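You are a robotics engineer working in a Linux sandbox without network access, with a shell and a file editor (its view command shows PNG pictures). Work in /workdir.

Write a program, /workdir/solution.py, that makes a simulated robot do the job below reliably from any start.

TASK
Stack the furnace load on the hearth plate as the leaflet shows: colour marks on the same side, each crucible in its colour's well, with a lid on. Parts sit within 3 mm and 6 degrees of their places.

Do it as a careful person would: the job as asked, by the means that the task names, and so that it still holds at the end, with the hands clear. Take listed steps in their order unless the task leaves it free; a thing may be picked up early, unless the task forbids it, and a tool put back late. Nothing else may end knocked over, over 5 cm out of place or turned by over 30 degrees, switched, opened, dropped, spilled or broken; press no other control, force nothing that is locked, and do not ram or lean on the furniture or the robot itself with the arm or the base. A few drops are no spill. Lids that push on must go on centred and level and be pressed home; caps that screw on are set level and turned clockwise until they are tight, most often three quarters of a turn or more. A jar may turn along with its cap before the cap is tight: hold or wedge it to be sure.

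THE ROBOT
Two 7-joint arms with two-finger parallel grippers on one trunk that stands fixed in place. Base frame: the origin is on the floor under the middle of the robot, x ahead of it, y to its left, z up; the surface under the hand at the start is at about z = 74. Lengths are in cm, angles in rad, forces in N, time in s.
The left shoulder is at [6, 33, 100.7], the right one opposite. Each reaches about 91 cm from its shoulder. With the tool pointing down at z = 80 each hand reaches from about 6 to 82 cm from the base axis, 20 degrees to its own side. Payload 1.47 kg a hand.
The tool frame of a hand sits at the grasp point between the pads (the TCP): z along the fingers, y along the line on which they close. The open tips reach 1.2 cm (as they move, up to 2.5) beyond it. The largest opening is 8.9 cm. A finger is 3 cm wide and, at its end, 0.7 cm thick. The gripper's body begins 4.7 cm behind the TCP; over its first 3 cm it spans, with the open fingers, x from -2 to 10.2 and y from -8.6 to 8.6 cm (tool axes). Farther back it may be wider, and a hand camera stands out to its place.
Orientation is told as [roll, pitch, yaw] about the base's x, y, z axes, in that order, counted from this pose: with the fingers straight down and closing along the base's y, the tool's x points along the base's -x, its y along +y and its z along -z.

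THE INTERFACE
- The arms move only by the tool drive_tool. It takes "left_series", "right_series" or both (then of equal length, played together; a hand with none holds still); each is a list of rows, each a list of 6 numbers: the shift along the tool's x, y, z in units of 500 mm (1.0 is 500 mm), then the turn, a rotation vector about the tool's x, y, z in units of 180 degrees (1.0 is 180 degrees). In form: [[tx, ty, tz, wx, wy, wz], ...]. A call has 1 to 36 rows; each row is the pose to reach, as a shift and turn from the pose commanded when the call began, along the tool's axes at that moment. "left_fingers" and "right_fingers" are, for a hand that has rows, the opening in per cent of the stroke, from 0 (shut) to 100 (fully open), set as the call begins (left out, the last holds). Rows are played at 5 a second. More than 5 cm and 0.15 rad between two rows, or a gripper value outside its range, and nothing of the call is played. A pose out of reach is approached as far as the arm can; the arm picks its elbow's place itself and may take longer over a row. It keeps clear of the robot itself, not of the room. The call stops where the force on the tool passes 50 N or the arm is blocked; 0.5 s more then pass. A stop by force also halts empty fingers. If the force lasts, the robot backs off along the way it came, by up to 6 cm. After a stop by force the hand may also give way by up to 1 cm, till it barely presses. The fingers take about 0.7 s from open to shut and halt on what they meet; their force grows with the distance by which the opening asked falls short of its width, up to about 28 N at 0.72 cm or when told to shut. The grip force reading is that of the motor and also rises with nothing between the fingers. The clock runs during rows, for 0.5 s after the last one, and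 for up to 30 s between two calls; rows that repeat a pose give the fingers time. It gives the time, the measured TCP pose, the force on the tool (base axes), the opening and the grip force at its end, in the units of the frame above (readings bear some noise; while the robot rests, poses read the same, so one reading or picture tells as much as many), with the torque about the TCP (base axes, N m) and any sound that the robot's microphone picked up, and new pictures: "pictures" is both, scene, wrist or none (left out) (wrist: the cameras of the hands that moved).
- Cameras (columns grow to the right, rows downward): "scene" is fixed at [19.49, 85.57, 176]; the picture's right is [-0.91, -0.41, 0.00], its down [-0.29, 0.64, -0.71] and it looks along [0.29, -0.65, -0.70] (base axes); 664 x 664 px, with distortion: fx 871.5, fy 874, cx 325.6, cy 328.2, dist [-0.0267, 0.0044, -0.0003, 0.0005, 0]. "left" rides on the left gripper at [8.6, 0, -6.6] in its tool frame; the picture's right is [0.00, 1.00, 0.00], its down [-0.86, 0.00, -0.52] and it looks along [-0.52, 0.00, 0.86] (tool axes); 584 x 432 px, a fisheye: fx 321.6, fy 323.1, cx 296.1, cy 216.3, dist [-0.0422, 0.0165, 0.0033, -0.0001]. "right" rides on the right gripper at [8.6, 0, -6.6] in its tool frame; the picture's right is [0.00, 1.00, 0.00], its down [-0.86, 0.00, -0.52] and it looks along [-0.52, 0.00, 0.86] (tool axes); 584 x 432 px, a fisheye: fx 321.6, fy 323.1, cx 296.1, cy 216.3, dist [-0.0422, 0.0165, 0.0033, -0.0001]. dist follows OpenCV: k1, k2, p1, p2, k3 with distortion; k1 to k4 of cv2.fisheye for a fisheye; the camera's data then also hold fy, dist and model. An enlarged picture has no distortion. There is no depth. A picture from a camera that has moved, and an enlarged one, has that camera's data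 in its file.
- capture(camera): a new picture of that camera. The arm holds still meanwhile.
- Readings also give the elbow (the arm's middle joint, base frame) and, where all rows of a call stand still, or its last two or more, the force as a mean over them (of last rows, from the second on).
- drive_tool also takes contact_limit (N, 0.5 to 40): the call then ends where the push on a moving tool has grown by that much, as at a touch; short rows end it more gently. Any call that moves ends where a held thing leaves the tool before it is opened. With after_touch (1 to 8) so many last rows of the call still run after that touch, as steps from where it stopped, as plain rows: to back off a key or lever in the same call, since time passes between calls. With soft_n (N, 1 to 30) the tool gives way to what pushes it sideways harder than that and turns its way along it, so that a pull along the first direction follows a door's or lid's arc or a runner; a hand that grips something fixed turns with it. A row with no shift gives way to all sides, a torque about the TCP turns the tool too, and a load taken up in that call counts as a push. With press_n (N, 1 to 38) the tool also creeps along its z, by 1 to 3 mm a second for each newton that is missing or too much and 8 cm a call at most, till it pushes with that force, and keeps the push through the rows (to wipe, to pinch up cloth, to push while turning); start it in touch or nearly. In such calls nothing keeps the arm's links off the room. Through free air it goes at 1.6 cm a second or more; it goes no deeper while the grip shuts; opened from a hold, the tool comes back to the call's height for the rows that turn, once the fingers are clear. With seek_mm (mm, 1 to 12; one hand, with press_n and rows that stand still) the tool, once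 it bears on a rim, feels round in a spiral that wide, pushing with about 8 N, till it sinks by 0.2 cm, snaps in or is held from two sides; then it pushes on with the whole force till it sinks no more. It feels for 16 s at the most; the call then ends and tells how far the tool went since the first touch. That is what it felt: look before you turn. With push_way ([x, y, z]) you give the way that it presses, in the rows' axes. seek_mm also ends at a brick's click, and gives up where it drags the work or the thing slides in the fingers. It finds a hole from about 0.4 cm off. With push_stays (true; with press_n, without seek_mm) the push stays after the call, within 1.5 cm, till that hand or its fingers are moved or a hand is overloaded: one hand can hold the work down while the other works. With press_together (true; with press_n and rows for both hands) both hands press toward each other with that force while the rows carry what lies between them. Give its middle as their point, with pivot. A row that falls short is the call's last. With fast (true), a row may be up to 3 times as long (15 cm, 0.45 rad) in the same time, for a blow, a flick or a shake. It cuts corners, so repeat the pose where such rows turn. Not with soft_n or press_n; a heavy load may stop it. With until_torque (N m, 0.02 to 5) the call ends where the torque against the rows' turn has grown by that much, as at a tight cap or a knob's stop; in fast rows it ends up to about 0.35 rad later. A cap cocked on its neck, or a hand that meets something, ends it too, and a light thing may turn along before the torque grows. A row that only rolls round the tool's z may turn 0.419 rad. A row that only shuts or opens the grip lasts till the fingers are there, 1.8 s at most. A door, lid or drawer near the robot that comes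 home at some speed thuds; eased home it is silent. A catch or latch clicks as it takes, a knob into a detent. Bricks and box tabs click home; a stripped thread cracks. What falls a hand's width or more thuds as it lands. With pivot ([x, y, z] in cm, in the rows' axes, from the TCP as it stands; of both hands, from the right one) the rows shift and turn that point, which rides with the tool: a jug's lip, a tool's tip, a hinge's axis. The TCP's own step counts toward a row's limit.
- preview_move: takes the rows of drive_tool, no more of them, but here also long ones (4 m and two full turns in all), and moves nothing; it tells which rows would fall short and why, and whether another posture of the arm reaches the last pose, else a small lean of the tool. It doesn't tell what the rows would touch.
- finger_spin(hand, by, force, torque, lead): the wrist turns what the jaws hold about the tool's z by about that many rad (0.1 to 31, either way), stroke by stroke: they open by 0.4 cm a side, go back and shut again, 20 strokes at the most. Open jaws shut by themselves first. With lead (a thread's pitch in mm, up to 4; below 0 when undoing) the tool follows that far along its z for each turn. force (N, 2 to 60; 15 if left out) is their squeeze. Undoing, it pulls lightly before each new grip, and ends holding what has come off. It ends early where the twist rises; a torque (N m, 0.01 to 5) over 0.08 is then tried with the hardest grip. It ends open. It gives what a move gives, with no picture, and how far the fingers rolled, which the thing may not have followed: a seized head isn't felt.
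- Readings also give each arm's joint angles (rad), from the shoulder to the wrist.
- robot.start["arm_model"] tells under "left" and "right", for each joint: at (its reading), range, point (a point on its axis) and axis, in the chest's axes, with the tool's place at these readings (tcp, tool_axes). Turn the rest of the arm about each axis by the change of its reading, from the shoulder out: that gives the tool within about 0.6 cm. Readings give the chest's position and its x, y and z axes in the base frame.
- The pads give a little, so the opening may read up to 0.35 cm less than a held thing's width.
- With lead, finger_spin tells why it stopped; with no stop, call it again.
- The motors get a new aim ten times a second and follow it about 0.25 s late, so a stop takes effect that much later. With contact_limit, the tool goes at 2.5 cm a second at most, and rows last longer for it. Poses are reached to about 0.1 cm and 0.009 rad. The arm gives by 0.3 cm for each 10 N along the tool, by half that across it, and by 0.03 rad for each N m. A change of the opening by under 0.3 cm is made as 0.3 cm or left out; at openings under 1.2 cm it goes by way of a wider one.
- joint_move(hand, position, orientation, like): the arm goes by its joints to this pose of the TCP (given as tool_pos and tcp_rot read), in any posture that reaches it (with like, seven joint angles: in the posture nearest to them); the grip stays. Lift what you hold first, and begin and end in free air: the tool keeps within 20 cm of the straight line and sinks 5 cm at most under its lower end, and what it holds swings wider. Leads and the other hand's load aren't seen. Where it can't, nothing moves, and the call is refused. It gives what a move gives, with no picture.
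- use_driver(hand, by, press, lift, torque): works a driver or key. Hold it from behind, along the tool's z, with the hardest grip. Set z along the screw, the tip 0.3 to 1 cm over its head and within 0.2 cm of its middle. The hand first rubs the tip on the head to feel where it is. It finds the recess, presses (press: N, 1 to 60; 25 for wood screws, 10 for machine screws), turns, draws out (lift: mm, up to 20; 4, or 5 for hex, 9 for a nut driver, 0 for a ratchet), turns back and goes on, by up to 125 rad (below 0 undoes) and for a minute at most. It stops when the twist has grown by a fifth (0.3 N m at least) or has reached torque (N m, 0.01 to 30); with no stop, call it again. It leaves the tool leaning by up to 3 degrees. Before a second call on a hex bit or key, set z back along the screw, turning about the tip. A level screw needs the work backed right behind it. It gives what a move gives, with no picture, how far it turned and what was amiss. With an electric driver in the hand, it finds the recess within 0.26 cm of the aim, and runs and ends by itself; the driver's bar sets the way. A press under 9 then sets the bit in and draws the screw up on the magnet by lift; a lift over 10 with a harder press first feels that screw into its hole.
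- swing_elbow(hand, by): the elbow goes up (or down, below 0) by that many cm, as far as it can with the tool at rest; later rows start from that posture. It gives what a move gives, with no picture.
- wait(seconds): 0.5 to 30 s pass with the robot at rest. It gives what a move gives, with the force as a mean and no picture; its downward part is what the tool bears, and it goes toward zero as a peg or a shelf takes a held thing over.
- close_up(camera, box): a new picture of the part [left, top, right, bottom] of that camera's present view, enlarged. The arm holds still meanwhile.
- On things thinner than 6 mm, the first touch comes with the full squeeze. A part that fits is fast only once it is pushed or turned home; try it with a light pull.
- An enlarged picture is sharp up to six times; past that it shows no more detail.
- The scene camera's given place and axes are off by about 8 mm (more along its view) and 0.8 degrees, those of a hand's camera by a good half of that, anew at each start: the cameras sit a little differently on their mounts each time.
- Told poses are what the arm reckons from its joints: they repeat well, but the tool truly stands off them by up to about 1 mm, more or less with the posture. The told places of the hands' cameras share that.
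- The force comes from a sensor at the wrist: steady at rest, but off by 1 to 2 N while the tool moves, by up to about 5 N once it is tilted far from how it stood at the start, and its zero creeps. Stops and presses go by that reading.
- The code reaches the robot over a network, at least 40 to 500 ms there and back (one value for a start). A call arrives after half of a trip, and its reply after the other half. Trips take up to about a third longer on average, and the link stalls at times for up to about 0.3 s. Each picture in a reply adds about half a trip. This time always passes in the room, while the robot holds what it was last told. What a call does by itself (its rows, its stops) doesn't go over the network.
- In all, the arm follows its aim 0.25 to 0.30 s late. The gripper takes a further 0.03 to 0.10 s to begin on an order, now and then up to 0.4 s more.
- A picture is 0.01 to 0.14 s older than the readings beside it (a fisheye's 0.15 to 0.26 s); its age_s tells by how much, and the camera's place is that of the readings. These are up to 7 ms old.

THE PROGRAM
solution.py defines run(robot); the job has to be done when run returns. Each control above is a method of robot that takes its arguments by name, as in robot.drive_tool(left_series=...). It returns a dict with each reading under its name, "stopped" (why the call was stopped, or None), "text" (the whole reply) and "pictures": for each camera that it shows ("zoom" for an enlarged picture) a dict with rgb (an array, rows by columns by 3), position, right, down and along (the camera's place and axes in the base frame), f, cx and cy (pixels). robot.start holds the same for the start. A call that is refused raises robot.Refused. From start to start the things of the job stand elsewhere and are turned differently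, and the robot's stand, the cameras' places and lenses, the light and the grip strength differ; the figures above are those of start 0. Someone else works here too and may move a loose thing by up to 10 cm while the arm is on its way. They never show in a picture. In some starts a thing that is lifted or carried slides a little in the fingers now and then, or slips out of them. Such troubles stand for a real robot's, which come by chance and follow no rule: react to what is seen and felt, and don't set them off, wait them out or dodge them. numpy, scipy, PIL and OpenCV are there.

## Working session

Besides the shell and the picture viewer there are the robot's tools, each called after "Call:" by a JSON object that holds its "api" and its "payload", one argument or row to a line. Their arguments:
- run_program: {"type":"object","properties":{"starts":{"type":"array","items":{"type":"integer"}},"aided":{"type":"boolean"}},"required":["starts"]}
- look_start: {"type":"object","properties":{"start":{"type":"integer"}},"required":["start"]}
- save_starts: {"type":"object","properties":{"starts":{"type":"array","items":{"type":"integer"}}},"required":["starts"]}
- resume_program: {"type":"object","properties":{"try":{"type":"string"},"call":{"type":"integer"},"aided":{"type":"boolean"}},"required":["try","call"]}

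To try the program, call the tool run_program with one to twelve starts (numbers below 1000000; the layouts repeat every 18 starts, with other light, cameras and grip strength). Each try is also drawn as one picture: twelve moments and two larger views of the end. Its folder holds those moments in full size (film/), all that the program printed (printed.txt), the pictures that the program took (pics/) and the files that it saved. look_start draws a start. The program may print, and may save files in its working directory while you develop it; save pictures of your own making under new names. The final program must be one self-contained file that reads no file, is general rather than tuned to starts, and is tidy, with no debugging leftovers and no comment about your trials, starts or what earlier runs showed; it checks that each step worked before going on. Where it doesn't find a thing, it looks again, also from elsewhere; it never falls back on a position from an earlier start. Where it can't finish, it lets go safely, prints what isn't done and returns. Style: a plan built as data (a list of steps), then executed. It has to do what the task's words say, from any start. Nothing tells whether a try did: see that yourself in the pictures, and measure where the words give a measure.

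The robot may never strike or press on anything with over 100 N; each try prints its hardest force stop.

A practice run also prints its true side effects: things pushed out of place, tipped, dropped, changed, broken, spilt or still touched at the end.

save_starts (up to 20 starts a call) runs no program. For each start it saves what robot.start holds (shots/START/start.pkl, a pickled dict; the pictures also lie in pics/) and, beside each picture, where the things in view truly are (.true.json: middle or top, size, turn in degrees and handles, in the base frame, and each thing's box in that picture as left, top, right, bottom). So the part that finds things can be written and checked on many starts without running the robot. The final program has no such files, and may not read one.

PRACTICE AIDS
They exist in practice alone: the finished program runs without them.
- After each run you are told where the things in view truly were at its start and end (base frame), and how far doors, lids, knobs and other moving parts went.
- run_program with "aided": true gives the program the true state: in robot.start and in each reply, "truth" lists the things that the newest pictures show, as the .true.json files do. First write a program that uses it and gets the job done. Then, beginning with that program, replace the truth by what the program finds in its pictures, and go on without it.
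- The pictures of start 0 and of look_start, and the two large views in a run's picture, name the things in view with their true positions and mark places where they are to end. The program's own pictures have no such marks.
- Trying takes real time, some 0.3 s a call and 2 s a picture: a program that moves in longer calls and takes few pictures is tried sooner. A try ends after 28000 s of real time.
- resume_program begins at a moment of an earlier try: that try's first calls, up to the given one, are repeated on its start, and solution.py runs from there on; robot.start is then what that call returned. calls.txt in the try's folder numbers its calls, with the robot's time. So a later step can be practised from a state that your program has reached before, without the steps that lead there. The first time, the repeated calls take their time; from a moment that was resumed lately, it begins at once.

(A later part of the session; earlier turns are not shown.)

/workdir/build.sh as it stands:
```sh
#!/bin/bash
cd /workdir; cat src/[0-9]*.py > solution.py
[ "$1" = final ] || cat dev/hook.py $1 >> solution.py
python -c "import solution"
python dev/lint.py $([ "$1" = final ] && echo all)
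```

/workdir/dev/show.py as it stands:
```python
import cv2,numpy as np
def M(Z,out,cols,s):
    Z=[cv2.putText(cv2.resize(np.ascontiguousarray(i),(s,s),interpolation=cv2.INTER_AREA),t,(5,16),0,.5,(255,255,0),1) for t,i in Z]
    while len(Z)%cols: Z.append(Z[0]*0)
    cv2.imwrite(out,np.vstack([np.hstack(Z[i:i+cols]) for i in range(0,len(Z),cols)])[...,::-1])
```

```bash
cd /workdir; cat src/30_hand.py src/40_bench.py
```

```text
# ---------------------------------------------------------------- the hands

MOUNT = rigid((8.63, 0, -6.62), np.array([[0, 1, 0], [-0.8559, 0, -0.5172], [-0.5172, 0, 0.8559]]).T)
WIDE, MEDIUM, NEAR = [72, 30, 520, 362], [120, 30, 472, 370], [166, 130, 426, 390]
FULL_OPENING = 8.9
WRIST_BACK, WRIST_OFFSET, ARM_LENGTH = 24.7, 7.6, 64.87


def angles_of(tool):
    return Rotation.from_matrix((tool @ FLIP)[:3, :3]).as_euler("ZYX", degrees=True)


def aimed(target, yaw, lean, away):
    """The pose of the tool from which its camera looks at `target`."""
    camera = tool_pose((0, 0, 0), yaw, lean) @ MOUNT
    return tool_pose(target - camera[:3, 3] - away * camera[:3, 2], yaw, lean)


class Hand:
    def __init__(self, robot, name, side):
        self.robot, self.name, self.side = robot, name, side
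        model = robot.start["arm_model"][name]
        self.shoulder = np.add(robot.start["chest position"], model["point"][0])
        self.wrist_sense = -np.sign(np.dot(model["axis"][6], model["tool_axes"][2]))
        self.mount = MOUNT
        self.load = None    # the thing between the fingers
        self.grip = None    # its pose in the tool frame
        self.span = 0       # the opening at which it was taken
        self.read(robot.start)
        self.aim = self.tool    # the pose last commanded, which the tool misses by a little

    def read(self, reply):
        turn = Rotation.from_euler("xyz", reply[f"{self.name}_tcp_rot"]).as_matrix()
        self.tool = rigid(reply[f"{self.name}_tool_pos"], turn * [-1, 1, -1])
        self.width = reply[f"{self.name}_gripper_width"]
        self.wrist = self.wrist_sense * np.degrees(reply[f"{self.name}_joint angles"][6])
        if self.load:
            self.load.pose = self.tool @ self.grip

    def stretch(self, tool):
        """From the shoulder to the wrist."""
        return tool[:3, 3] - WRIST_BACK * tool[:3, 2] - self.shoulder

    def spare(self, tool):
        """How much reach the arm has left at this pose."""
        stretch = self.stretch(tool)
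        along_tool = stretch @ tool[:3, 2]
        across = norm(stretch - along_tool * tool[:3, 2])
        return ARM_LENGTH - np.hypot(along_tool, across - WRIST_OFFSET)

    def bearing(self, tool):
        x, y, _ = tool[:3, 3] - self.shoulder
        return np.degrees(np.arctan2(y, x))

    def twist(self, tool):
        """About how far the last joint is from its middle at this pose."""
        return wrap(angles_of(tool)[0] - self.bearing(tool))

    def route(self, stops, stride):
        """Poses through the stops that keep the last joint and the reach within their limits."""
        poses, start = [], self.aim
        twist = self.wrist + wrap(self.twist(start) - self.wrist)
        for end in stops:
            angles, shift = angles_of(start), end[:3, 3] - start[:3, 3]
            turn = angles_of(end) - angles
            turn[0] = self.bearing(end) + self.twist(end) - self.bearing(start) - twist
            count = int(max(norm(shift) / stride, abs(turn).sum() / 7.5)) + 1
            spare = min(self.spare(start), self.spare(end), 1)
            for share in np.arange(1, count + 1) / count:
                tool = pose(start[:3, 3] + share * shift, *(angles + share * turn)) @ FLIP
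                lack = max(spare - self.spare(tool), 0)
                poses.append(shifted(tool, -lack * unit(self.stretch(tool) * [1, 1, 0])))
            poses.append(end)
            start, twist = end, self.twist(end)
        return poses

    def drive(self, poses, opening=None, **options):
        """Play the poses in one call; tell why it was stopped, if it was."""
        steps = [inv(self.aim) @ tool for tool in poses]
        options[f"{self.name}_series"] = [
            [*step[:3, 3] / 50, *Rotation.from_matrix(step[:3, :3]).as_rotvec() / np.pi]
            for step in steps]
        if opening is not None:
            options[f"{self.name}_fingers"] = min(100 * opening / FULL_OPENING, 100)
        reply = self.robot.drive_tool(**options)
        self.read(reply)
        miss = inv(poses[-1]) @ self.tool
        turn = Rotation.from_matrix(miss[:3, :3]).as_rotvec()
        trust = 0.25 if norm(miss[:3, 3]) < 0.2 and norm(turn) < 0.014 else 1
        self.aim = poses[-1] @ rigid(trust * miss[:3, 3], Rotation.from_rotvec(trust * turn).as_matrix())
        if self.load and self.width < self.span - 0.45:
            self.load = None
            raise Dropped("the part slipped out of the fingers")
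        return reply["stopped"]

    def move(self, *stops, opening=None):
        """Go through free air."""
        poses = self.route(stops, 3.0 if self.load else 4.0)
        for part in np.array_split(poses, len(poses) // 22 + 1):
            if stopped := self.drive(part, opening):
                raise Trouble(f"the {self.name} arm was stopped: {stopped}")
        if distance(self.tool, stops[-1]) > 1.5 or angle_between(self.tool, stops[-1]) > 4:
            raise Trouble(f"the {self.name} arm fell short")

    def feel(self, goal, limit, stride=0.5):
        """Go slowly, and stop at a touch. Tell whether there was one."""
        stride = max(stride, distance(self.tool, goal) / 30)
        return bool(self.drive(self.route([goal], stride), contact_limit=limit))

    def adjust(self, goal, within=0.1):
        if distance(self.tool, goal) > within or angle_between(self.tool, goal) > 1:
            self.move(goal)

    def set_fingers(self, opening):
        self.drive([self.aim] * 3, opening)

    def look(self, box):
        picture = self.robot.close_up(camera=self.name, box=box)["pictures"]["zoom"]
        return View(picture, self.tool, self.mount, self.width)

    def calibrate(self, views, plate):
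        """Find how the camera sits on the hand, from pictures of the plate taken all round it."""
        def unpack(values):
            turn = Rotation.from_rotvec(values[3:6], degrees=True).as_matrix()
            return MOUNT @ rigid(values[:3], turn), pose(values[6:9], values[9])

        def misfit(values):
            mount, at = unpack(values)
            seen = [carry(inv(view.tool @ mount) @ at, points) - carry(local, points)
                    for view, local, points in sightings]
            return np.r_[np.concatenate(seen).ravel(), 0.02 * values[:6]]

        values = np.r_[np.zeros(6), plate.pose[:3, 3], yaw_of(plate.pose)]
        for reach in (1.2, 0.5):
            sightings = []
            for view in views:
                view.use(self.mount)
                found = fit(view, PLATE.shape, plate.pose, (1, 1, 1, 2, 2, 3), reach=reach)
                if found.support > 0.6:
                    points = view.outline(PLATE.shape, found.pose)[0]
                    points = carry(inv(found.pose), points[view.shows(points)])
                    sightings.append((view, inv(view.camera) @ found.pose,
                                      points[np.linspace(0, len(points) - 1, 8, dtype=int)]))
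            if len(sightings) < len(views) - 1:
                raise Trouble("the plate was not seen from all sides")
            result = least_squares(misfit, values, loss="soft_l1", f_scale=0.05)
            values = result.x
            self.mount, plate.pose = unpack(values)
        if result.fun.std() > 0.15:
            raise Trouble("the pictures of the plate do not agree")


# ---------------------------------------------------------------- what stands where

PARTS = (SHELF, LEAFLET, PROP, CRUCIBLE, LID, RING)
LEAFLET_SLOPE, TRAY_FLOOR = 60, 0.4
LEVEL, TIPPY = (1, 1, 0.12, 0.01, 0.01, 8), (1, 1, 0.25, 10, 10, 0.01)


def upright(at):
    return pose(at[:3, 3], yaw_of(at))


class Bench:
    """The things as they were last seen."""

    def __init__(self):
        self.table = 74.0
        self.loose = []
        self.built = {}     # the plate and what has been put on it, by name

    def things(self, *but):
        return [thing for thing in [*self.built.values(), *self.loose] if thing not in but]

    def known(self, kind):
        return [thing for thing in self.things() if thing.kind is kind]

    def top(self):
        return max([self.table + 8.1] + [thing.heights.max() for thing in self.things()
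                                         if thing.kind is not LEAFLET])

    def seat(self, place):
        return self.built[place.base].pose @ place.seat

    def move_plate(self, to):
        """What stands on the plate moves along with it."""
        change = upright(to) @ inv(self.built["plate"].pose)
        for thing in self.built.values():
            thing.pose = change @ thing.pose

    def rests(self, kind):
        """The poses in which a thing may stand, over the origin of the table."""
        if kind is LEAFLET:
            return [pose((0, 0, 0.2), yaw, 0, LEAFLET_SLOPE) @ pose((0, 14.85, 0))
                    for yaw in range(-110, -65, 5)]
        height = -kind.shape.corners[:, 2].min() + (0 if kind is PLATE else TRAY_FLOOR * 0.7)
        yaws = [0] if kind.round else range(0, 180, 15 if kind is PROP else 5)
        return [pose((0, 0, height), yaw) for yaw in yaws]

    def find_plate(self, view, middle):
        """Look for the plate where it was, then all round `middle`; tell whether it is there."""
        plate = self.built.get("plate")
        matches = scan(view, PLATE, self.rests(PLATE), np.r_[middle, self.table], 20, 0.7)
        starts = [start @ pose(yaw=turn) for _, start in matches[:3] for turn in (0, 180)]
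        fits = []
        for start in starts + [plate.pose] if plate else starts:
            riders = [Thing(thing.kind, start @ inv(plate.pose) @ thing.pose)
                      for thing in self.built.values() if thing is not plate]
            found = fit(view, PLATE.shape, start, (1, 1, 0.5, 0.5, 0.5, 8), riders, reach=1)
            if (found.support > 0.78 and found.share > 0.15 and painted(view, PLATE, found.pose, riders)
                    and not (riders and angle_between(found.pose, plate.pose) > 90)):
                fits.append(found)
        if fits:
            self.built.setdefault("plate", Thing(PLATE, np.eye(4)))
            self.move_plate(max(fits, key=lambda found: found.support).pose)
        return bool(fits)

    def measure(self, view, kind, start, others, reach=0.45):
        """Fit a thing that stands free; it is taken as level unless it clearly tilts."""
        if kind is LEAFLET:
            return fit(view, kind.shape, start, (2, 2, 0.5, 3, 3, 5), others, reach)

        def lifted(at, by):
            """The pose that looks the same from the camera, but is higher."""
            ray = view.eye - carry(at, kind.shape.middle)
            return shifted(at, ray / ray[2] * by)

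        def height(at):
            return Thing(kind, at).heights.min() - self.table

        level = upright(start)
        floors = (TRAY_FLOOR, 0) if height(level) < 1 else (height(level),)
        found = best_of(fit(view, kind.shape, lifted(level, floor - height(level)), LEVEL, others, reach)
                        for floor in floors)
        if kind.round:
            tipped = best_of(fit(view, kind.shape, at, TIPPY, others, reach)
                             for at in (start, found.pose))
            if tilt_of(tipped.pose) > 5 and tipped.support > found.support + 0.03:
                found = tipped
        return Fit(lifted(found.pose, max(-height(found.pose), 0)), found.support, found.share)

    def recognise(self, view, kind, start, others, reach=0.45, doubt=0.65):
        """The thing near that pose, if the picture bears one out."""
        starts = [start, start @ pose(yaw=180)] if kind is SHELF else [start]
        fits = [self.measure(view, kind, at, others, reach) for at in starts]
        found = best_of(found for found in fits if painted(view, kind, found.pose, others))
        if found.support < doubt or found.share < (0.55 if kind.shape.radius < 5 else 0.25):
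            return None
        colour = colour_of(view, found.pose, others) if kind is CRUCIBLE else None
        return Thing(kind, found.pose, colour) if colour or kind is not CRUCIBLE else None

    def discover(self, view, kind, middle, span):
        """Add the things of a kind that the picture shows round `middle` and that are new."""
        step = 0.25 if kind.round else 0.3 if kind is PROP else 0.7
        matches = scan(view, kind, self.rests(kind), np.r_[middle[:2], self.table], span, step)
        for score, start in matches[:4 + 3 * kind.count]:
            others = self.things()
            core = carry(start, kind.shape.middle[None])
            if any(other.gap(core) < 0.5 for other in others):
                continue
            doubt = 0.75 if kind is CRUCIBLE else max(1.4 - score, 0.7)
            if doubt < 1 and (thing := self.recognise(view, kind, start, others, 1.5 * step, doubt)):
                if kind.count == 1 or thing.colour:
                    if any(old.kind is kind and old.colour == thing.colour
                           for old in self.built.values()):
                        continue
                    self.loose = [old for old in self.loose
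                                  if (old.kind, old.colour) != (kind, thing.colour)]
                self.loose.append(thing)
                if kind.count == 1:
                    break

    def refresh(self, view, middle, span):
        """Correct, drop and add loose things round `middle`, as the picture shows them."""
        for thing in [thing for thing in self.loose if thing.kind is not LEAFLET]:
            others = self.things(thing)
            points = view.outline(thing.kind.shape, thing.pose)[0]
            if (norm((thing.middle - middle)[:2]) > span
                    or view.shows(points, others).sum() <= len(points) * (0.4 if thing.kind is SHELF else 0.8)):
                continue
            if seen := self.recognise(view, thing.kind, thing.pose, others):
                thing.pose, thing.colour = seen.pose, seen.colour
            else:
                self.loose.remove(thing)
        for kind in PARTS:
            if kind.round or len(self.known(kind)) < kind.count:
                self.discover(view, kind, middle, span)

    def sits(self, view, place):
        """Whether the picture shows a part in its place; None where too little of it is in sight."""
        thing = self.built[place.name]
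        others = self.things(thing)
        shape = SEATED_LID if thing.kind is LID else thing.kind.shape
        found = fit(view, shape, thing.pose, (1, 1, 0.15, 5, 5, 3), others)
        if found.share < 0.35:
            return None
        thing.pose = found.pose
        miss = inv(self.seat(place)) @ found.pose
        askew = 0 if thing.kind.round else abs(wrap(2 * yaw_of(miss))) / 2
        if (found.support < 0.6 or norm(miss[:2, 3]) > 0.3 or abs(miss[2, 3]) > 0.33
                or max(tilt_of(miss), askew) > (1.5 if thing.kind is SHELF else 5.5)):
            return False
        thing.pose = pose((*found.pose[:2, 3], self.seat(place)[2, 3]), yaw_of(found.pose))
        return True

    def spare_place(self, kind):
        """A free spot on the table, between the plate and the robot."""
        plate = self.built["plate"].pose
        front = -12 * np.sign(plate[0, 1])
        height = -PLATE_THICK - kind.shape.corners[:, 2].min()
        places = [Place("spare part", kind, "plate", pose((x, front, height))) for x in (0, 5, -5, 10, -10)]
        return max(places, key=lambda place: min(
            thing.gap(carry(self.seat(place), kind.shape.skin)) for thing in self.things()))
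```

```bash
cd /workdir; cat src/50_work.py
```

```text
# ---------------------------------------------------------------- the plan

@dataclass(eq=False)
class Place:
    """Where a part belongs: on `base`, at the pose `seat` in the frame of that base."""
    name: str
    kind: Kind
    base: str
    seat: np.ndarray
    colour: str = None

    def takes(self, thing):
        return thing.kind is self.kind and thing.colour == self.colour


@dataclass
class Step:
    name: str
    action: str     # a method of Worker
    arguments: tuple = ()


FIND_PLATE = "find the plate"


def tier(base, colours):
    crucibles = [Place(f"{colour} crucible", CRUCIBLE, base, pose((x, 0, -CRUCIBLE.sink)), colour)
                 for colour, x in zip(colours, WELLS)]
    lids = [Place(f"lid of the {place.name}", LID, place.name, pose((0, 0, CRUCIBLE_HIGH - LID.sink)))
            for place in crucibles]
    return crucibles + lids


def make_plan():
    props = [Place(f"{which} prop", PROP, "plate", pose((x, 0, -PROP.sink)))
             for which, x in zip(("first", "second"), SLOTS)]
    ring = Place("firing ring", RING, "plate", pose(PEG))
    shelf = Place("shelf", SHELF, "plate", pose((0, 0, SHOULDER_HIGH - PROP.sink + SHELF_THICK)))
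    lower, upper = [*props, ring, *tier("plate", LOWER_TIER)], [shelf, *tier("shelf", UPPER_TIER)]
    return [Step("turn the wrists to the front", "unfold"),
            Step(FIND_PLATE, "survey"),
            Step("calibrate the left camera", "calibrate", (0,)),
            Step("calibrate the right camera", "calibrate", (1,)),
            Step("find the parts", "take_stock"),
            *[Step(place.name, "put", (place,)) for place in lower],
            Step("inspect the lower tier", "survey"),
            *[Step(place.name, "put", (place,)) for place in upper],
            Step("inspect the upper tier", "survey"),
            Step("take the hands away", "withdraw")]


# ---------------------------------------------------------------- choosing grasps

COLLIDES = 30   # the cost of a pose at which the hand would touch something


@dataclass
class Grasp:
    hand: Hand
    thing: Thing
    local: np.ndarray   # the pose of the tool in the frame of the thing
    width: float
    cost: float

    @property
    def tool(self):
        return self.thing.pose @ self.local


def holds(kind):
    """The ways to hold a part, as: pose of the tool in its frame, width, drawback."""
    leans = (0, 10, 20, 30, 40) if kind is SHELF else (0, 10, 20, 30, -10, -20)
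    offsets = (0, 1, 2) if kind is SHELF else (0,)
    for (yaw, width), lean, offset in product(kind.grips, leans, offsets):
        if kind in (LID, RING):
            offset = -0.6 * np.sign(lean)
        height = kind.grip_height + 1.35 * abs(np.sin(np.radians(lean)))
        tips = pose(yaw=yaw) @ tool_pose((-offset, 0, height), 0, lean)
        drawback = (lean / 15) ** 2 * (3 if kind in (LID, RING) else 1) + abs(offset) + (lean < 0)
        yield tips @ pose((0, 0, -tip_length(width))), width, drawback


def awkwardness(hand, tool, opening, target, obstacles):
    """What speaks against a pose of the tool: reach, twist, room and the camera's sight."""
    spare = min(hand.spare(tool), hand.spare(raised(tool, 10)))
    twist = abs(hand.twist(tool))
    if spare < 0.4 or twist > 140:
        return np.inf
    skin = carry(tool, gripper(round(opening, 1)).skin)
    gap = min((thing.gap(skin) for thing in obstacles), default=3)
    blocked = hidden(carry(tool, MOUNT[:3, 3]), target, obstacles).mean()
    return (0.6 * max(2.5 - spare, 0) + (twist / 100) ** 2 + 4 * max(1.3 - gap, 0) ** 2
            + COLLIDES * (gap < 0.15) + 5 * blocked)


def best_turn(hand, kind, at, local, opening, obstacles, shunned=()):
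    """The best of the turns that leave a part as it is, for a tool at `local`; with its cost.

    Poses of the tool like those in `shunned` cost more.
    """
    target = carry(at, kind.shape.corners)
    turns = [pose(yaw=yaw) for yaw in range(0, 360, kind.turn)]
    costs = [awkwardness(hand, tool, opening, target, obstacles)
             + 3 * sum(distance(tool, bad) < 2 and angle_between(tool, bad) < 25 for bad in shunned)
             for tool in (at @ turn @ local for turn in turns)]
    return turns[np.argmin(costs)], min(costs)


# ---------------------------------------------------------------- the work

STATIONS = ((60, 0), (60, 28), (60, -30), (50, 14), (50, -14), (62, 44), (62, -46), (68, 14),
            (68, -16), (45, 36), (45, -36))
TRIES = 8
TOUCH = 4   # N


class Worker:
    def __init__(self, robot):
        self.robot = robot
        self.hands = [Hand(robot, "left", 1), Hand(robot, "right", -1)]
        self.bench = Bench()
        self.busy = None    # the hand that is not parked
        self.done = set()   # the names of the steps that have worked
        self.places = []    # the places that have been filled
        self.shunned = []   # poses of a tool at which something went wrong
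        self.offers = 0     # how often the load has been brought to its place

    def execute(self, plan):
        """Always do the first step that is not done; a look may find one undone again."""
        failures = Counter()
        while step := next((step for step in plan if step.name not in self.done), None):
            try:
                getattr(self, step.action)(*step.arguments)
                self.done.add(step.name)
            except (Trouble, self.robot.Refused) as trouble:
                print(f"{step.name}: {trouble}")
                failures[step.name] += 1
                if failures[step.name] == TRIES:
                    raise

    # moving about

    def lifted(self, hand, tool):
        """The pose above `tool` at which the hand and its load pass over everything."""
        low = carry(tool, gripper(round(hand.width, 1)).corners)[:, 2].min()
        if hand.load:
            low = min(low, Thing(hand.load.kind, tool @ hand.grip).heights.min())
        return raised(tool, max(self.bench.top() + 1.6 - low, 0))

    def travel(self, hand, tool, opening=None):
        """Go up, across and to a safe height over `tool`, once the other hand has made room."""
        if self.busy is not hand:
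            self.withdraw()
        self.busy = hand
        self.rise(hand)
        hand.move(self.lifted(hand, tool), opening=opening)

    def rise(self, hand):
        above = self.lifted(hand, hand.aim)
        if distance(above, hand.aim) > 0.3:
            hand.move(above)

    def park(self, hand):
        self.rise(hand)
        hand.move(tool_pose((40, 46 * hand.side, self.bench.table + 24), 20 * hand.side))

    def withdraw(self):
        if self.busy:
            self.park(self.busy)
        self.busy = None

    def unfold(self):
        for hand in self.hands:
            height = max(hand.tool[2, 3], self.bench.table + 24)
            hand.move(tool_pose((*hand.tool[:2, 3], height), hand.bearing(hand.tool)))
            self.park(hand)

    # looking round

    def free_hand(self, y):
        """An empty hand with which to look at something that far to the left."""
        return min(self.hands, key=lambda hand: 100 * bool(hand.load) - hand.side * np.clip(y, -40, 40)
                   - 16 * (hand is self.busy))

    def look_at(self, hand, target, yaw, lean, away, box=WIDE):
        tool = aimed(target, yaw, lean, away)
        lack = max(2 - hand.spare(tool), 0)
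        self.travel(hand, shifted(tool, -lack * unit(hand.stretch(tool) * [1, 1, 0])), FULL_OPENING)
        return hand.look(box)

    def overview(self, x, y):
        return self.look_at(self.free_hand(y), (min(x, 66), y, self.bench.table), 0, 31, 32)

    def survey(self):
        """Find the plate, and make sure that what has been put on it still sits right."""
        bench = self.bench
        stations = [thing.middle[:2] for thing in bench.known(PLATE)] + list(STATIONS)
        if not any(bench.find_plate(self.overview(*spot), spot) for spot in stations):
            raise Trouble("the plate was not found")
        places = [place for place in self.places if not self.covered(place)]
        if places:
            middle = np.mean([bench.seat(place)[:3, 3] for place in places], axis=0)
            view = self.look_at(self.free_hand(middle[1]), middle, 0, 0, 24)
            for place in places:
                if bench.sits(view, place) is False:
                    self.confirm(place)

    def covered(self, place):
        """Whether something has been put on or over that place."""
        later = self.places[self.places.index(place) + 1:]
        return any(other.base == place.name or other.kind is SHELF for other in later)

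    def confirm(self, place):
        """Look at a doubtful part from other sides. If it does not sit, it has to be put anew."""
        bench, thing = self.bench, self.bench.built[place.name]
        hand, large = self.free_hand(thing.middle[1]), thing.kind is SHELF
        for yaw in (-40, 40):
            view = self.look_at(hand, thing.middle, hand.bearing(thing.pose) + yaw, 10,
                                24 if large else 16, WIDE if large else MEDIUM)
            if bench.sits(view, place):
                return
        self.places.remove(place)
        self.done.discard(place.name)
        bench.loose.append(bench.built.pop(place.name))
        raise Trouble(f"the {place.name} does not sit right")

    def calibrate(self, index):
        hand, bench = self.hands[index], self.bench
        plate = bench.built["plate"]
        views = [self.look_at(hand, plate.middle, hand.bearing(plate.pose) + yaw * hand.side, lean, 24)
                 for yaw, lean in ((100, 0), (40, 40), (0, -5), (-50, 30), (-100, 0))]
        self.done.discard(FIND_PLATE)
        hand.calibrate(views, plate)
        self.done.add(FIND_PLATE)
        bench.table = plate.pose[2, 3] - PLATE_THICK

    def scout(self, x, y):
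        self.bench.refresh(self.overview(x, y), np.array([min(x, 66) + 4, y, 0]), 24)

    def search(self, found, *near):
        """Look at the table from one station after the other, till `found()` holds."""
        for spot in (*near, *STATIONS):
            if found():
                break
            self.scout(*spot)

    def take_stock(self):
        self.search(lambda: all(len(self.bench.known(kind)) >= kind.count for kind in PARTS))

    # picking

    def parts_for(self, place):
        return [thing for thing in self.bench.loose if place.takes(thing)]

    def placing(self, hand, place, local, width):
        """How best to turn a part that is held at `local` in its place, and what that costs."""
        bench = self.bench
        return best_turn(hand, place.kind, bench.seat(place), local, width + 0.8,
                         bench.things(bench.built[place.base]))

    def choose(self, place):
        """The part, hand and grasp that are least awkward, both to take it and to place it.

        Where no grasp will do for both, one that gets the part to a spare place is chosen.
        """
        kind, bench, grasps = place.kind, self.bench, []
        for goal, detour in ((place, 0), (bench.spare_place(kind), COLLIDES - 5)):
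            for hand, (local, width, drawback) in product(self.hands, holds(kind)):
                cost = detour + drawback
                if cost > min((grasp.cost for grasp in grasps), default=np.inf):
                    continue
                cost += self.placing(hand, goal, local, width)[1]
                for thing in self.parts_for(place) if cost < np.inf else ():
                    turn, taking = best_turn(hand, kind, thing.pose, local, width + kind.leeway,
                                             bench.things(thing), self.shunned)
                    way = distance(thing.pose, bench.seat(place))
                    grasps.append(Grasp(hand, thing, turn @ local, width,
                                        cost + taking + way / 15 + 2 * thing.misses))
        best = min(grasps, key=lambda grasp: grasp.cost, default=None)
        if best is None or best.cost == np.inf:
            raise Trouble("no hand can reach the part")
        return best

    def approach(self, place):
        """Bring a hand over a part for the place, and make sure that it still stands there."""
        bench = self.bench
        for _ in range(TRIES):
            near = [self.busy.tool[:2, 3]] if self.busy else []
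            self.search(lambda: self.parts_for(place), *near)
            if not self.parts_for(place):
                raise Trouble("the part was not found")
            grasp = self.choose(place)
            hand, thing, middle = grasp.hand, grasp.thing, grasp.thing.middle
            self.travel(hand, grasp.tool, grasp.width + thing.kind.leeway)
            before = {other: other.pose for other in bench.loose}
            bench.refresh(hand.look(WIDE if thing.kind is SHELF else MEDIUM), middle, 14)
            if thing in self.parts_for(place) and all(
                    other in before and distance(other.pose, before[other]) < 0.7
                    for other in bench.loose if norm(other.middle - middle) < 9):
                return grasp
        raise Trouble("the part does not stay where it is")

    def pick(self, grasp):
        hand, thing, kind = grasp.hand, grasp.thing, grasp.thing.kind
        thing.misses += 1
        self.shunned.append(grasp.tool)
        hand.adjust(self.lifted(hand, grasp.tool), 0.3)
        if hand.feel(raised(grasp.tool, 0.7), TOUCH):
            raise Trouble("the fingers met something on the way down")
        found = self.bench.measure(hand.look(WIDE if kind is SHELF else NEAR), kind, thing.pose,
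                                   self.bench.things(thing))
        if found.support < 0.7:
            raise Trouble("the part is not between the fingers")
        thing.pose = found.pose
        hand.feel(grasp.tool, TOUCH)
        if distance(hand.tool, grasp.tool) > 0.35:
            raise Trouble("the fingers do not get round the part")
        hand.set_fingers(0)
        if abs(hand.width - grasp.width) > 0.45:
            hand.set_fingers(grasp.width + kind.leeway)
            raise Trouble("the fingers did not close on the part")
        self.bench.loose.remove(thing)
        hand.load, hand.grip, hand.span = thing, inv(hand.tool) @ thing.pose, hand.width
        hand.grip[1, 3] -= carry(hand.grip, kind.shape.middle)[1]
        thing.misses, self.shunned, self.offers = 0, [], 0

    # placing

    def sight_load(self, hand, view):
        """Measure how the load lies in the fingers, where it may have slid and swung."""
        shape, axes = hand.load.kind.shape, pose(yaw=angles_of(hand.tool)[0])
        found = fit(view, shape, hand.load.pose, (0.04, 0.04, 0.2, 0.5, 2, 0.5), axes=axes)
        if found.support < 0.85:
            pads = shifted(axes, carry(hand.tool, (0, 0, tip_length(hand.width) - 0.8)))
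            starts = [pads @ pose((x, 0, -sunk), 0, swing) @ inv(pads) @ hand.load.pose
                      for x, sunk, swing in product((0, -0.4, 0.4), (0, 0.4, 0.8, 1.2), (0, -12, 12))]
            slid = best_of(fit(view, shape, start, (0.2, 0.04, 0.2, 0.5, 5, 0.5), axes=axes)
                           for start in starts)
            if slid.support > found.support + 0.13:
                found = slid
        if found.support < 0.6:
            raise Trouble("the part does not show in the fingers")
        hand.load.pose, hand.grip = found.pose, inv(hand.tool) @ found.pose

    def sight_base(self, hand, view, place):
        base = self.bench.built[place.base]
        others = self.bench.things(base) + [hand.load]
        found = fit(view, base.kind.shape, base.pose, (1, 1, 0.1, 0.01, 0.01, 2), others)
        if found.share < 0.12:
            return
        if found.support < 0.45:
            self.done.discard(FIND_PLATE)
            raise Trouble(f"the {place.base} is not where it was")
        if base.kind is PLATE:
            self.bench.move_plate(found.pose)
        else:
            base.pose = found.pose

    def lower(self, hand, place):
        """Bring the load into its place, and let go once it is felt to be home."""
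        kind, bench = place.kind, self.bench
        large = kind is SHELF

        def goal(height=0.0):
            return raised(bench.seat(place) @ turn @ inv(hand.grip), height)

        def home():
            return hand.tool[2, 3] < goal(0.5 * kind.sink)[2, 3]

        for _ in range(2):
            turn, cost = self.placing(hand, place, inv(hand.grip), hand.width)
            if cost > COLLIDES:
                raise Trouble("the part cannot be placed as it is held")
            grip = hand.grip
            self.travel(hand, shifted(goal(), [-7 * large, 0, 0]))
            view = hand.look(WIDE if large else MEDIUM)
            self.sight_load(hand, view)
            self.sight_base(hand, view, place)
            if angle_between(grip, hand.grip) < 5:
                break
        hand.adjust(self.lifted(hand, goal()), 0.3)
        if hand.feel(goal(kind.sink + 1.0), TOUCH):
            raise Trouble("the part met something on the way down")
        view = hand.look(WIDE if large else NEAR)
        self.sight_load(hand, view)
        if not large:
            self.sight_base(hand, view, place)
        hand.move(goal(kind.sink + 0.4))
        hand.feel(goal(-0.3), TOUCH, stride=0.2)
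        down = list(hand.tool[2, :3] * -1)
        if not home():
            hand.drive([hand.aim] * 12, press_n=6, soft_n=1, push_way=down)
        if not home() and kind is not RING:
            hand.drive([hand.aim] * 3, press_n=8, seek_mm=3, push_way=down)
        if not home():
            raise Trouble("the part does not go into its place")
        return self.let_go(hand)

    def let_go(self, hand):
        thing, hand.load = hand.load, None
        self.bench.loose.append(thing)
        hand.set_fingers(hand.width + 0.8)
        hand.move(raised(hand.aim, 5))
        return thing

    def set_aside(self, hand):
        """Stand the load on the table, by feel."""
        spare = self.bench.spare_place(hand.load.kind)
        turn, _ = self.placing(hand, spare, inv(hand.grip), hand.width)
        goal = self.bench.seat(spare) @ turn @ inv(hand.grip)
        self.travel(hand, goal)
        if not hand.feel(raised(goal, 1), TOUCH):
            hand.feel(raised(goal, -1), TOUCH, stride=0.2)
        self.let_go(hand)

    def put(self, place):
        hand = next((hand for hand in self.hands if hand.load), None)
        try:
            if hand and (self.offers >= 2 or not place.takes(hand.load)):
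                self.set_aside(hand)
            if not (hand and hand.load):
                grasp = self.approach(place)
                self.pick(grasp)
                hand = grasp.hand
            self.offers += 1
            thing = self.lower(hand, place)
        except Dropped:
            self.scout(*self.busy.tool[:2, 3])
            raise
        self.bench.loose.remove(thing)
        self.bench.built[place.name] = thing
        self.places.append(place)
        if not self.bench.sits(hand.look(WIDE if thing.kind is SHELF else NEAR), place):
            self.confirm(place)

    def give_up(self):
        """Put down what is held, and take the hands away."""
        for hand in self.hands:
            if hand.load:
                self.set_aside(hand)
        self.withdraw()


def run(robot):
    worker, plan = Worker(robot), make_plan()
    try:
        worker.execute(plan)
    except (Trouble, robot.Refused):
        print("Not done:", ", ".join(step.name for step in plan if step.name not in worker.done))
        worker.give_up()
```

```bash
cd /workdir; cat dev/hook.py dev/lib.py dev/lint.py; ./build.sh
```

```text
# ======== development hook
import pickle as _pk, time as _tm, traceback as _tb, sys as _sys
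np.set_printoptions(precision=2, suppress=True, linewidth=200)
_L = dict(views=[], fits=[], calls=[]); _F = None; _T = [0]
def _p(*a):
    print(f'{_T[0]:6.1f}', *a, file=_F, flush=True)
def _ps(T):
    e = Rotation.from_matrix(T[:3, :3]).as_euler('ZYX', degrees=True)
    return f'[{T[0,3]:.2f} {T[1,3]:.2f} {T[2,3]:.2f}|{e[0]:.1f} {e[1]:.1f} {e[2]:.1f}]'
_view_init = View.__init__
def _vi(self, picture, tool, mount, width):
    _view_init(self, picture, tool, mount, width); self.n = len(_L['views'])
    _L['views'].append(dict(f=picture['f'], cx=picture['cx'], cy=picture['cy'], tool=tool, mount=mount, width=width, who=_sys._getframe(2).f_code.co_name))
View.__init__ = _vi
_fit = fit
def fit(view, shape, start, slack, others=(), reach=0.3, axes=np.eye(4), **k):
    f = _fit(view, shape, start, slack, others, reach, axes, **k)
    name = next((k.name for k in (PLATE, *PARTS) if k.shape is shape), 'lid')
    fr = _sys._getframe(1); who = []
    while fr and len(who) < 5:
        if not fr.f_code.co_name.startswith(('<', 'best_of', '_')): who.append(fr.f_code.co_name)
        fr = fr.f_back
    _L['fits'].append(dict(view=view.n, kind=name, start=start, slack=slack, reach=reach, axes=axes, pose=f.pose, support=f.support, share=f.share, who=who, others=[(o.kind.name, o.pose) for o in others]))
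    if 'recognise' not in who and who[0] not in ('calibrate', 'find_plate', 'sits') and (who[0] != 'sight_load' or slack[0] < .1) and (who[0] != 'measure' or slack == LEVEL):
        _p(f'    v{view.n} {who[0]} {name}', _ps(f.pose), 'd', f.pose[:3, 3] - start[:3, 3], 'tool', (inv(view.tool) @ f.pose)[:3, 3], f's{f.support:.2f} sh{f.share:.2f}')
    return f
class _Robot:
    def __init__(s, r): s.r = r; s.start = r.start; s.Refused = r.Refused
    def __getattr__(s, n):
        def call(**k):
            r = getattr(s.r, n)(**k); _T[0] = r.get('time', _T[0]) or _T[0]
            _L['calls'].append((n, k, {a: b for a, b in r.items() if a != 'pictures'}))
            if n == 'drive_tool':
                h = 'left' if 'left_series' in k else 'right'
                if r['stopped'] or 'press_n' in k or 'contact_limit' in k or 'reach' in r['text'] or h + '_fingers' in k and len(k[h + '_series']) == 3:
                    _p(f"  c{len(_L['calls'])} {h}", {a: b for a, b in k.items() if 'series' not in a and a != 'push_way'}, r[h + '_tool_pos'], 'w', r[h + '_gripper_width'], 'F', r[h + '_contact_force'], 'TOUCH' if 'changed by as much' in (r['stopped'] or '') else r['stopped'] or '', ' '.join(l for l in r['text'].split('\n') if not l.startswith(('time', 'left_', 'right_', 'chest', 'stopped', 'stops so far')) and 'joints allow' not in l)[:300])
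            return r
        return call
def _wrap(cls, name, before=None, after=None):
    old = getattr(cls, name)
    def _w(self, *a, **k):
        if before: before(self, *a, **k)
        try: r = old(self, *a, **k)
        except Trouble as t:
            _p('!!', name, t); raise
        if after: after(self, r, *a, **k)
        return r
    setattr(cls, name, _w)
_wrap(Worker, 'put', lambda s, step, *a: _p('== STEP', step.name))
_wrap(Worker, 'survey', lambda s: _p('== SURVEY'), lambda s, r: _p('  plate', _ps(s.bench.built['plate'].pose)))
_wrap(Worker, 'calibrate'); _wrap(Worker, 'take_stock')
_wrap(Worker, 'set_aside', lambda s, h: _p('!! set aside'))
_wrap(Worker, 'confirm', lambda s, h: _p('!! confirm', h.name))
_wrap(Bench, 'sits', None, lambda s, r, v, p: _p('  SITS', p.name, r, _ps(inv(s.seat(p)) @ _L['fits'][-1]['pose']), 's%.2f sh%.2f' % (_L['fits'][-1]['support'], _L['fits'][-1]['share'])))
_wrap(Worker, 'sight_load', None, lambda s, r, h, v: _p('    grip', _ps(h.grip @ FLIP)))
_lg = Worker.let_go
def _let_go(s, hand):
    l = _sys._getframe(1).f_locals
    if 'place' in l: _p('  SHORT', l['place'].name, (hand.tool - l['goal']())[:3, 3])
    return _lg(s, hand)
Worker.let_go = _let_go
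_wrap(Worker, 'choose', None, lambda s, g, *a: _p('  grasp', g.hand.name, _ps(g.thing.pose), 'tool', angles_of(g.thing.pose @ g.local).round(), 'w', g.width, 'cost', round(g.cost, 1)))
_wrap(Hand, 'calibrate', None, lambda s, r, v, p: _p('mount', s.name, _ps(inv(MOUNT) @ s.mount), 'plate', _ps(p.pose)))
_wrap(Worker, 'take_stock', None, lambda s, r: [_p('  ', t.kind.name, t.colour, _ps(t.pose)) for t in s.bench.things()])
_ref = Bench.refresh
def _refresh(s, view, *a, **k):
    old = list(s.loose); _ref(s, view, *a, **k)
    f = lambda L: [f'{t.colour or t.kind.name}({t.pose[0,3]:.1f},{t.pose[1,3]:.1f},t{tilt_of(t.pose):.0f})' for t in L]
    gone, new = [t for t in old if t not in s.loose], [t for t in s.loose if t not in old]
    if gone or new: _p(f'  v{view.n} refresh gone', *f(gone), 'new', *f(new))
Bench.refresh = _refresh
_run = run
def run(robot):
    global _F
    _F = open('out.txt', 'w'); t = _tm.process_time()
    try: _run(_Robot(robot))
    except Exception: _p(_tb.format_exc()); print(_tb.format_exc()[-600:])
    _p('cpu', _tm.process_time() - t)
    _pk.dump(_L, open('log.pkl', 'wb'))
import glob,pickle,sys,os
_src=''.join(open(f).read() for f in sorted(glob.glob('/workdir/src/[0-9]*.py')))
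exec(compile(_src,'src','exec'))
from show import M
np.set_printoptions(precision=3,suppress=True,linewidth=200)
def draw(view,items,blockers=(),scale=1,img=None):
    im=view.image.clip(0,255).astype(np.uint8).copy() if img is None else img
    if scale!=1 and img is None: im=cv2.resize(im,None,fx=scale,fy=scale,interpolation=cv2.INTER_CUBIC)
    for shape,at in items:
        P,T,_=view.outline(shape,at)
        ok=view.shows(P,blockers);P,T=P[ok],T[ok]
        if not len(P):continue
        u,n=view.lefts(P,T);o,c=view.snap(u,n,2)
        for a,b,cc in zip(u,o,c):
            col=(0,255,0) if abs(b)<1 and cc>.012 else (255,0,0)
            cv2.circle(im,tuple((((a+.5)*scale-.5)*16).round().astype(int)),16,col,-1,cv2.LINE_AA,4)
    return im
def oldviews(run):
    L=pickle.load(open(f'/workdir/runs/{run}/log.pkl','rb'));out=[];S={}
    for t,r in L:
        for h in('left','right'):
            if h+'_tool_pos' in r:
                S[h]=(rigid(r[h+'_tool_pos'],Rotation.from_euler('xyz',r[h+'_tcp_rot']).as_matrix()@np.diag([-1,1,-1])),r[h+'_gripper_width'])
        z=r['pictures'].get('zoom')
        if z is not None and z['rgb'].shape[0]==584:
            h='right' if t.startswith('right') else 'left'
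            out.append((t,z,*S[h]))
    return out
_a=np.arcsin(.5172)
MOUNT0=rigid([8.63,0,-6.62],np.array([[0,1,0],[-np.cos(_a),0,-np.sin(_a)],[-np.sin(_a),0,np.cos(_a)]]).T)
def load(run):
    d=glob.glob(f'/workdir/runs/{run}*')[0];L=pickle.load(open(d+'/log.pkl','rb'))
    pics=sorted(glob.glob(d+'/pics/*_zoom.png'),key=lambda p:int(os.path.basename(p).split('_')[0]))
    def view(i):
        m=L['views'][i];return View(dict(m,rgb=cv2.imread(pics[i])[...,::-1]),m['tool'],m['mount'],m['width'])
    L['view']=view;return L
KN={k.name:k for k in (PLATE,*PARTS)}
def others(f): return [Thing(KN[n],p) for n,p in f['others']]
def tool_of(r,h): return rigid(r[h+'_tool_pos'],Rotation.from_euler('xyz',r[h+'_tcp_rot']).as_matrix()*[-1,1,-1])
def crop(v,im,p,r):
    u=v.project(p);r=int(r*v.scale(p));return cv2.getRectSubPix(im,(2*r,2*r),tuple(map(float,u)))
def closeup(v,shape,at,oth=(),r=None,k=3):
    c=carry(at,shape.middle);r=int((r or shape.radius*1.25)*v.scale(c))
    im=cv2.copyMakeBorder(draw(v,[(shape,at)],oth,scale=k),*[r*k]*4,0);x,y=(v.project(c)*k).astype(int).clip(0,584*k)
    return im[y:y+2*r*k,x:x+2*r*k]
def MM(Z,cols=4,s=380,out='a'):
    M([z if isinstance(z,tuple) else ('',z) for z in Z],f'/workdir/v/{out}.png',cols,s)
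import ast,builtins,symtable,sys,re
src=open('/workdir/solution.py').read()
top=symtable.symtable(src,'s','exec')
defined={s.get_name() for s in top.get_symbols() if s.is_assigned() or s.is_imported() or s.is_namespace()}|set(dir(builtins))|{'_F','self','thing'}
used=set()
def walk(t):
    for s in t.get_symbols():
        if s.is_referenced() and (s.is_global() or t is top):
            used.add(s.get_name())
            if s.get_name() not in defined: print('UNDEFINED',s.get_name(),'in',t.get_name())
    for c in t.get_children(): walk(c)
walk(top)
tree=ast.parse(src)
attrs={n.attr for n in ast.walk(tree) if isinstance(n,ast.Attribute)}
stored={n.attr for n in ast.walk(tree) if isinstance(n,ast.Attribute) and isinstance(n.ctx,ast.Store)}
fields=set()
for c in ast.walk(tree):
    if isinstance(c,ast.ClassDef):
        for n in c.body:
            if isinstance(n,ast.FunctionDef): fields.add(n.name)
            if isinstance(n,ast.AnnAssign): fields.add(n.target.id)
for n in ast.walk(tree):
    if isinstance(n,ast.Attribute) and isinstance(n.value,ast.Name) and n.value.id in('self','hand','bench','thing','grasp','place','kind','view','worker','base','plate') and n.attr not in stored|fields: print('ATTR?',n.value.id,n.attr,n.lineno)
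if len(sys.argv)>1:
    print('unused',sorted(n for n in defined-set(dir(builtins))-used if n not in('run','_F')))
    print('unused members',sorted(f for f in fields|stored if f not in {n.attr for n in ast.walk(tree) if isinstance(n,ast.Attribute) and isinstance(n.ctx,ast.Load)} and f'"{f}"' not in src and not f.startswith('__')))
    print('long',[i+1 for i,l in enumerate(src.split('\n')) if len(l)>100])
```

Call:
{"api": "run_program", "payload": {
  "starts": [1]
}}

```text
start 1: the program ran to its end; ended at 930 s after 394 calls; force stops 0; side effects: none; picture: runs/014_start1/film.png
truly, at the start (base frame, cm): hearth plate middle [56.5, -7.3, 75.5], turned -95.0 degrees; kiln shelf middle [69.3, -6.9, 75.1], turned -89.0 degrees; kiln prop middle [70.8, 25.7, 78.4], turned -90.0 degrees; kiln prop middle [69.7, -42.0, 78.4], turned -93.0 degrees; firing ring middle [65.0, 31.9, 75.0], turned -90.0 degrees; red powder crucible middle [65.4, 12.0, 76.4], turned -148.0 degrees; crucible lid middle [53.3, 15.9, 75.1], turned 174.0 degrees; green powder crucible middle [65.3, 21.1, 76.4], turned 180.0 degrees; crucible lid middle [53.2, 26.7, 75.1], turned -61.0 degrees; yellow powder crucible middle [63.9, -41.7, 76.4], turned -93.0 degrees; crucible lid middle [71.2, 19.3, 75.5], turned -90.0 degrees; blue powder crucible middle [58.4, -28.6, 76.4], turned -93.0 degrees; crucible lid middle [60.2, 17.8, 75.5], turned -9.0 degrees; black powder crucible middle [58.7, 24.0, 76.4], turned 110.0 degrees; crucible lid middle [57.7, -41.4, 75.5], turned -93.0 degrees; pink powder crucible middle [65.0, 25.7, 76.4], turned -90.0 degrees
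truly, at the end (base frame, cm): hearth plate middle [56.5, -7.3, 75.5], turned -95.0 degrees; kiln shelf middle [56.4, -7.3, 82.7], turned -95.0 degrees; kiln prop middle [57.5, 4.3, 79.2], turned -95.0 degrees; kiln prop middle [55.5, -18.8, 79.2], turned -95.0 degrees; firing ring middle [52.9, -6.9, 76.6], turned -96.0 degrees; red powder crucible middle [57.1, -0.1, 77.5], turned 148.0 degrees; crucible lid middle [57.1, 0.0, 79.6], turned -176.0 degrees; green powder crucible middle [56.8, -4.9, 77.5], turned 119.0 degrees; crucible lid middle [56.6, -5.0, 86.7], turned -171.0 degrees; yellow powder crucible middle [56.3, -9.7, 77.5], turned -22.0 degrees; crucible lid middle [57.2, -0.1, 86.7], turned -95.0 degrees; blue powder crucible middle [55.9, -14.5, 77.5], turned -22.0 degrees; crucible lid middle [56.8, -4.9, 79.6], turned -58.0 degrees; black powder crucible middle [57.1, -0.1, 84.6], turned 88.0 degrees; crucible lid middle [55.9, -14.4, 86.7], turned -7.0 degrees; pink powder crucible middle [56.6, -4.9, 84.6], turned -155.0 degrees
```

```bash
cd /workdir; ls runs/014_start1; grep -E '!!|SITS|cpu' runs/014_start1/out.txt; cat runs/014_start1/printed.txt
```

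```text
calls.txt
film
film.png
log.pkl
out.txt
pics
printed.txt
solution.py
 168.1   SITS first prop True [-0.04 0.13 0.08|179.7 0.0 -0.2] s0.94 sh0.93
 209.5   SITS second prop True [-0.00 0.13 0.12|179.8 0.2 -0.3] s0.93 sh0.93
 254.0   SITS firing ring True [-0.08 -0.13 0.03|89.9 0.5 0.2] s0.95 sh1.00
 290.9   SITS red crucible True [0.01 0.04 0.05|29.7 -0.0 0.2] s0.94 sh0.85
 328.3   SITS green crucible True [0.05 0.04 0.07|30.2 0.0 -0.0] s0.93 sh0.85
 371.2   SITS yellow crucible True [-0.00 0.07 0.06|164.8 0.0 -0.0] s1.00 sh0.85
 408.0   SITS blue crucible True [-0.02 0.07 0.03|165.0 0.1 -0.0] s0.98 sh0.85
 445.6   SITS lid of the red crucible True [-0.02 -0.03 -0.06|75.0 -1.1 1.0] s0.84 sh1.00
 483.6   SITS lid of the green crucible True [0.02 -0.01 -0.02|14.9 -0.2 -0.7] s0.97 sh1.00
 521.8   SITS lid of the yellow crucible True [0.05 -0.02 -0.04|-14.9 -1.0 0.1] s0.97 sh1.00
 556.0   SITS lid of the blue crucible True [0.02 -0.03 -0.01|-14.9 -0.8 0.2] s0.96 sh1.00
 566.1   SITS first prop True [0.05 0.12 0.06|179.8 0.1 0.2] s0.97 sh0.76
 566.1   SITS second prop True [0.06 0.02 0.07|179.6 0.3 0.4] s0.98 sh0.71
 566.1   SITS firing ring True [0.01 -0.10 0.00|89.9 -1.0 -0.7] s0.96 sh1.00
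 566.1   SITS lid of the red crucible True [0.05 -0.04 0.00|75.0 -0.3 -1.8] s1.00 sh1.00
 566.1   SITS lid of the green crucible True [0.20 -0.06 -0.05|14.9 -1.6 0.6] s1.00 sh1.00
 566.1   SITS lid of the yellow crucible True [-0.03 -0.09 -0.01|-14.9 -0.7 -1.2] s1.00 sh1.00
 566.1   SITS lid of the blue crucible True [-0.05 -0.13 -0.01|-14.9 -1.3 -0.1] s1.00 sh1.00
 605.4   SITS shelf True [0.01 0.04 -0.05|-0.1 -0.3 -0.5] s0.88 sh0.95
 642.0   SITS black crucible True [0.04 0.05 0.06|74.8 -0.2 0.0] s0.95 sh0.85
 678.0   SITS pink crucible True [0.04 0.04 0.14|30.3 0.0 0.3] s0.94 sh0.87
 721.6   SITS purple crucible True [-0.05 0.06 0.08|-150.1 -0.1 -0.1] s0.98 sh0.85
 757.0   SITS orange crucible True [-0.06 0.07 0.04|150.3 -0.0 -0.1] s0.96 sh0.85
 795.3   SITS lid of the black crucible True [0.04 0.05 -0.09|14.9 -1.2 -0.4] s0.85 sh1.00
 837.0   SITS lid of the pink crucible True [0.08 -0.08 0.01|-45.2 -0.6 0.0] s0.95 sh1.00
 878.3   SITS lid of the purple crucible True [0.06 -0.03 -0.00|-44.9 -1.0 0.3] s0.97 sh1.00
 915.3   SITS lid of the orange crucible True [0.05 -0.11 -0.04|29.9 -0.8 -0.1] s1.00 sh1.00
 925.5   SITS lid of the black crucible True [0.08 -0.05 -0.01|14.9 -1.7 -1.0] s1.00 sh1.00
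 925.5   SITS lid of the pink crucible True [0.07 -0.08 -0.02|-45.2 1.7 0.6] s1.00 sh1.00
 925.5   SITS lid of the purple crucible True [0.03 0.04 -0.01|-44.9 0.1 -0.1] s1.00 sh1.00
 925.5   SITS lid of the orange crucible True [-0.01 0.01 0.02|29.9 -0.4 -1.0] s1.00 sh1.00
 929.8 cpu 114.89401979600001
```

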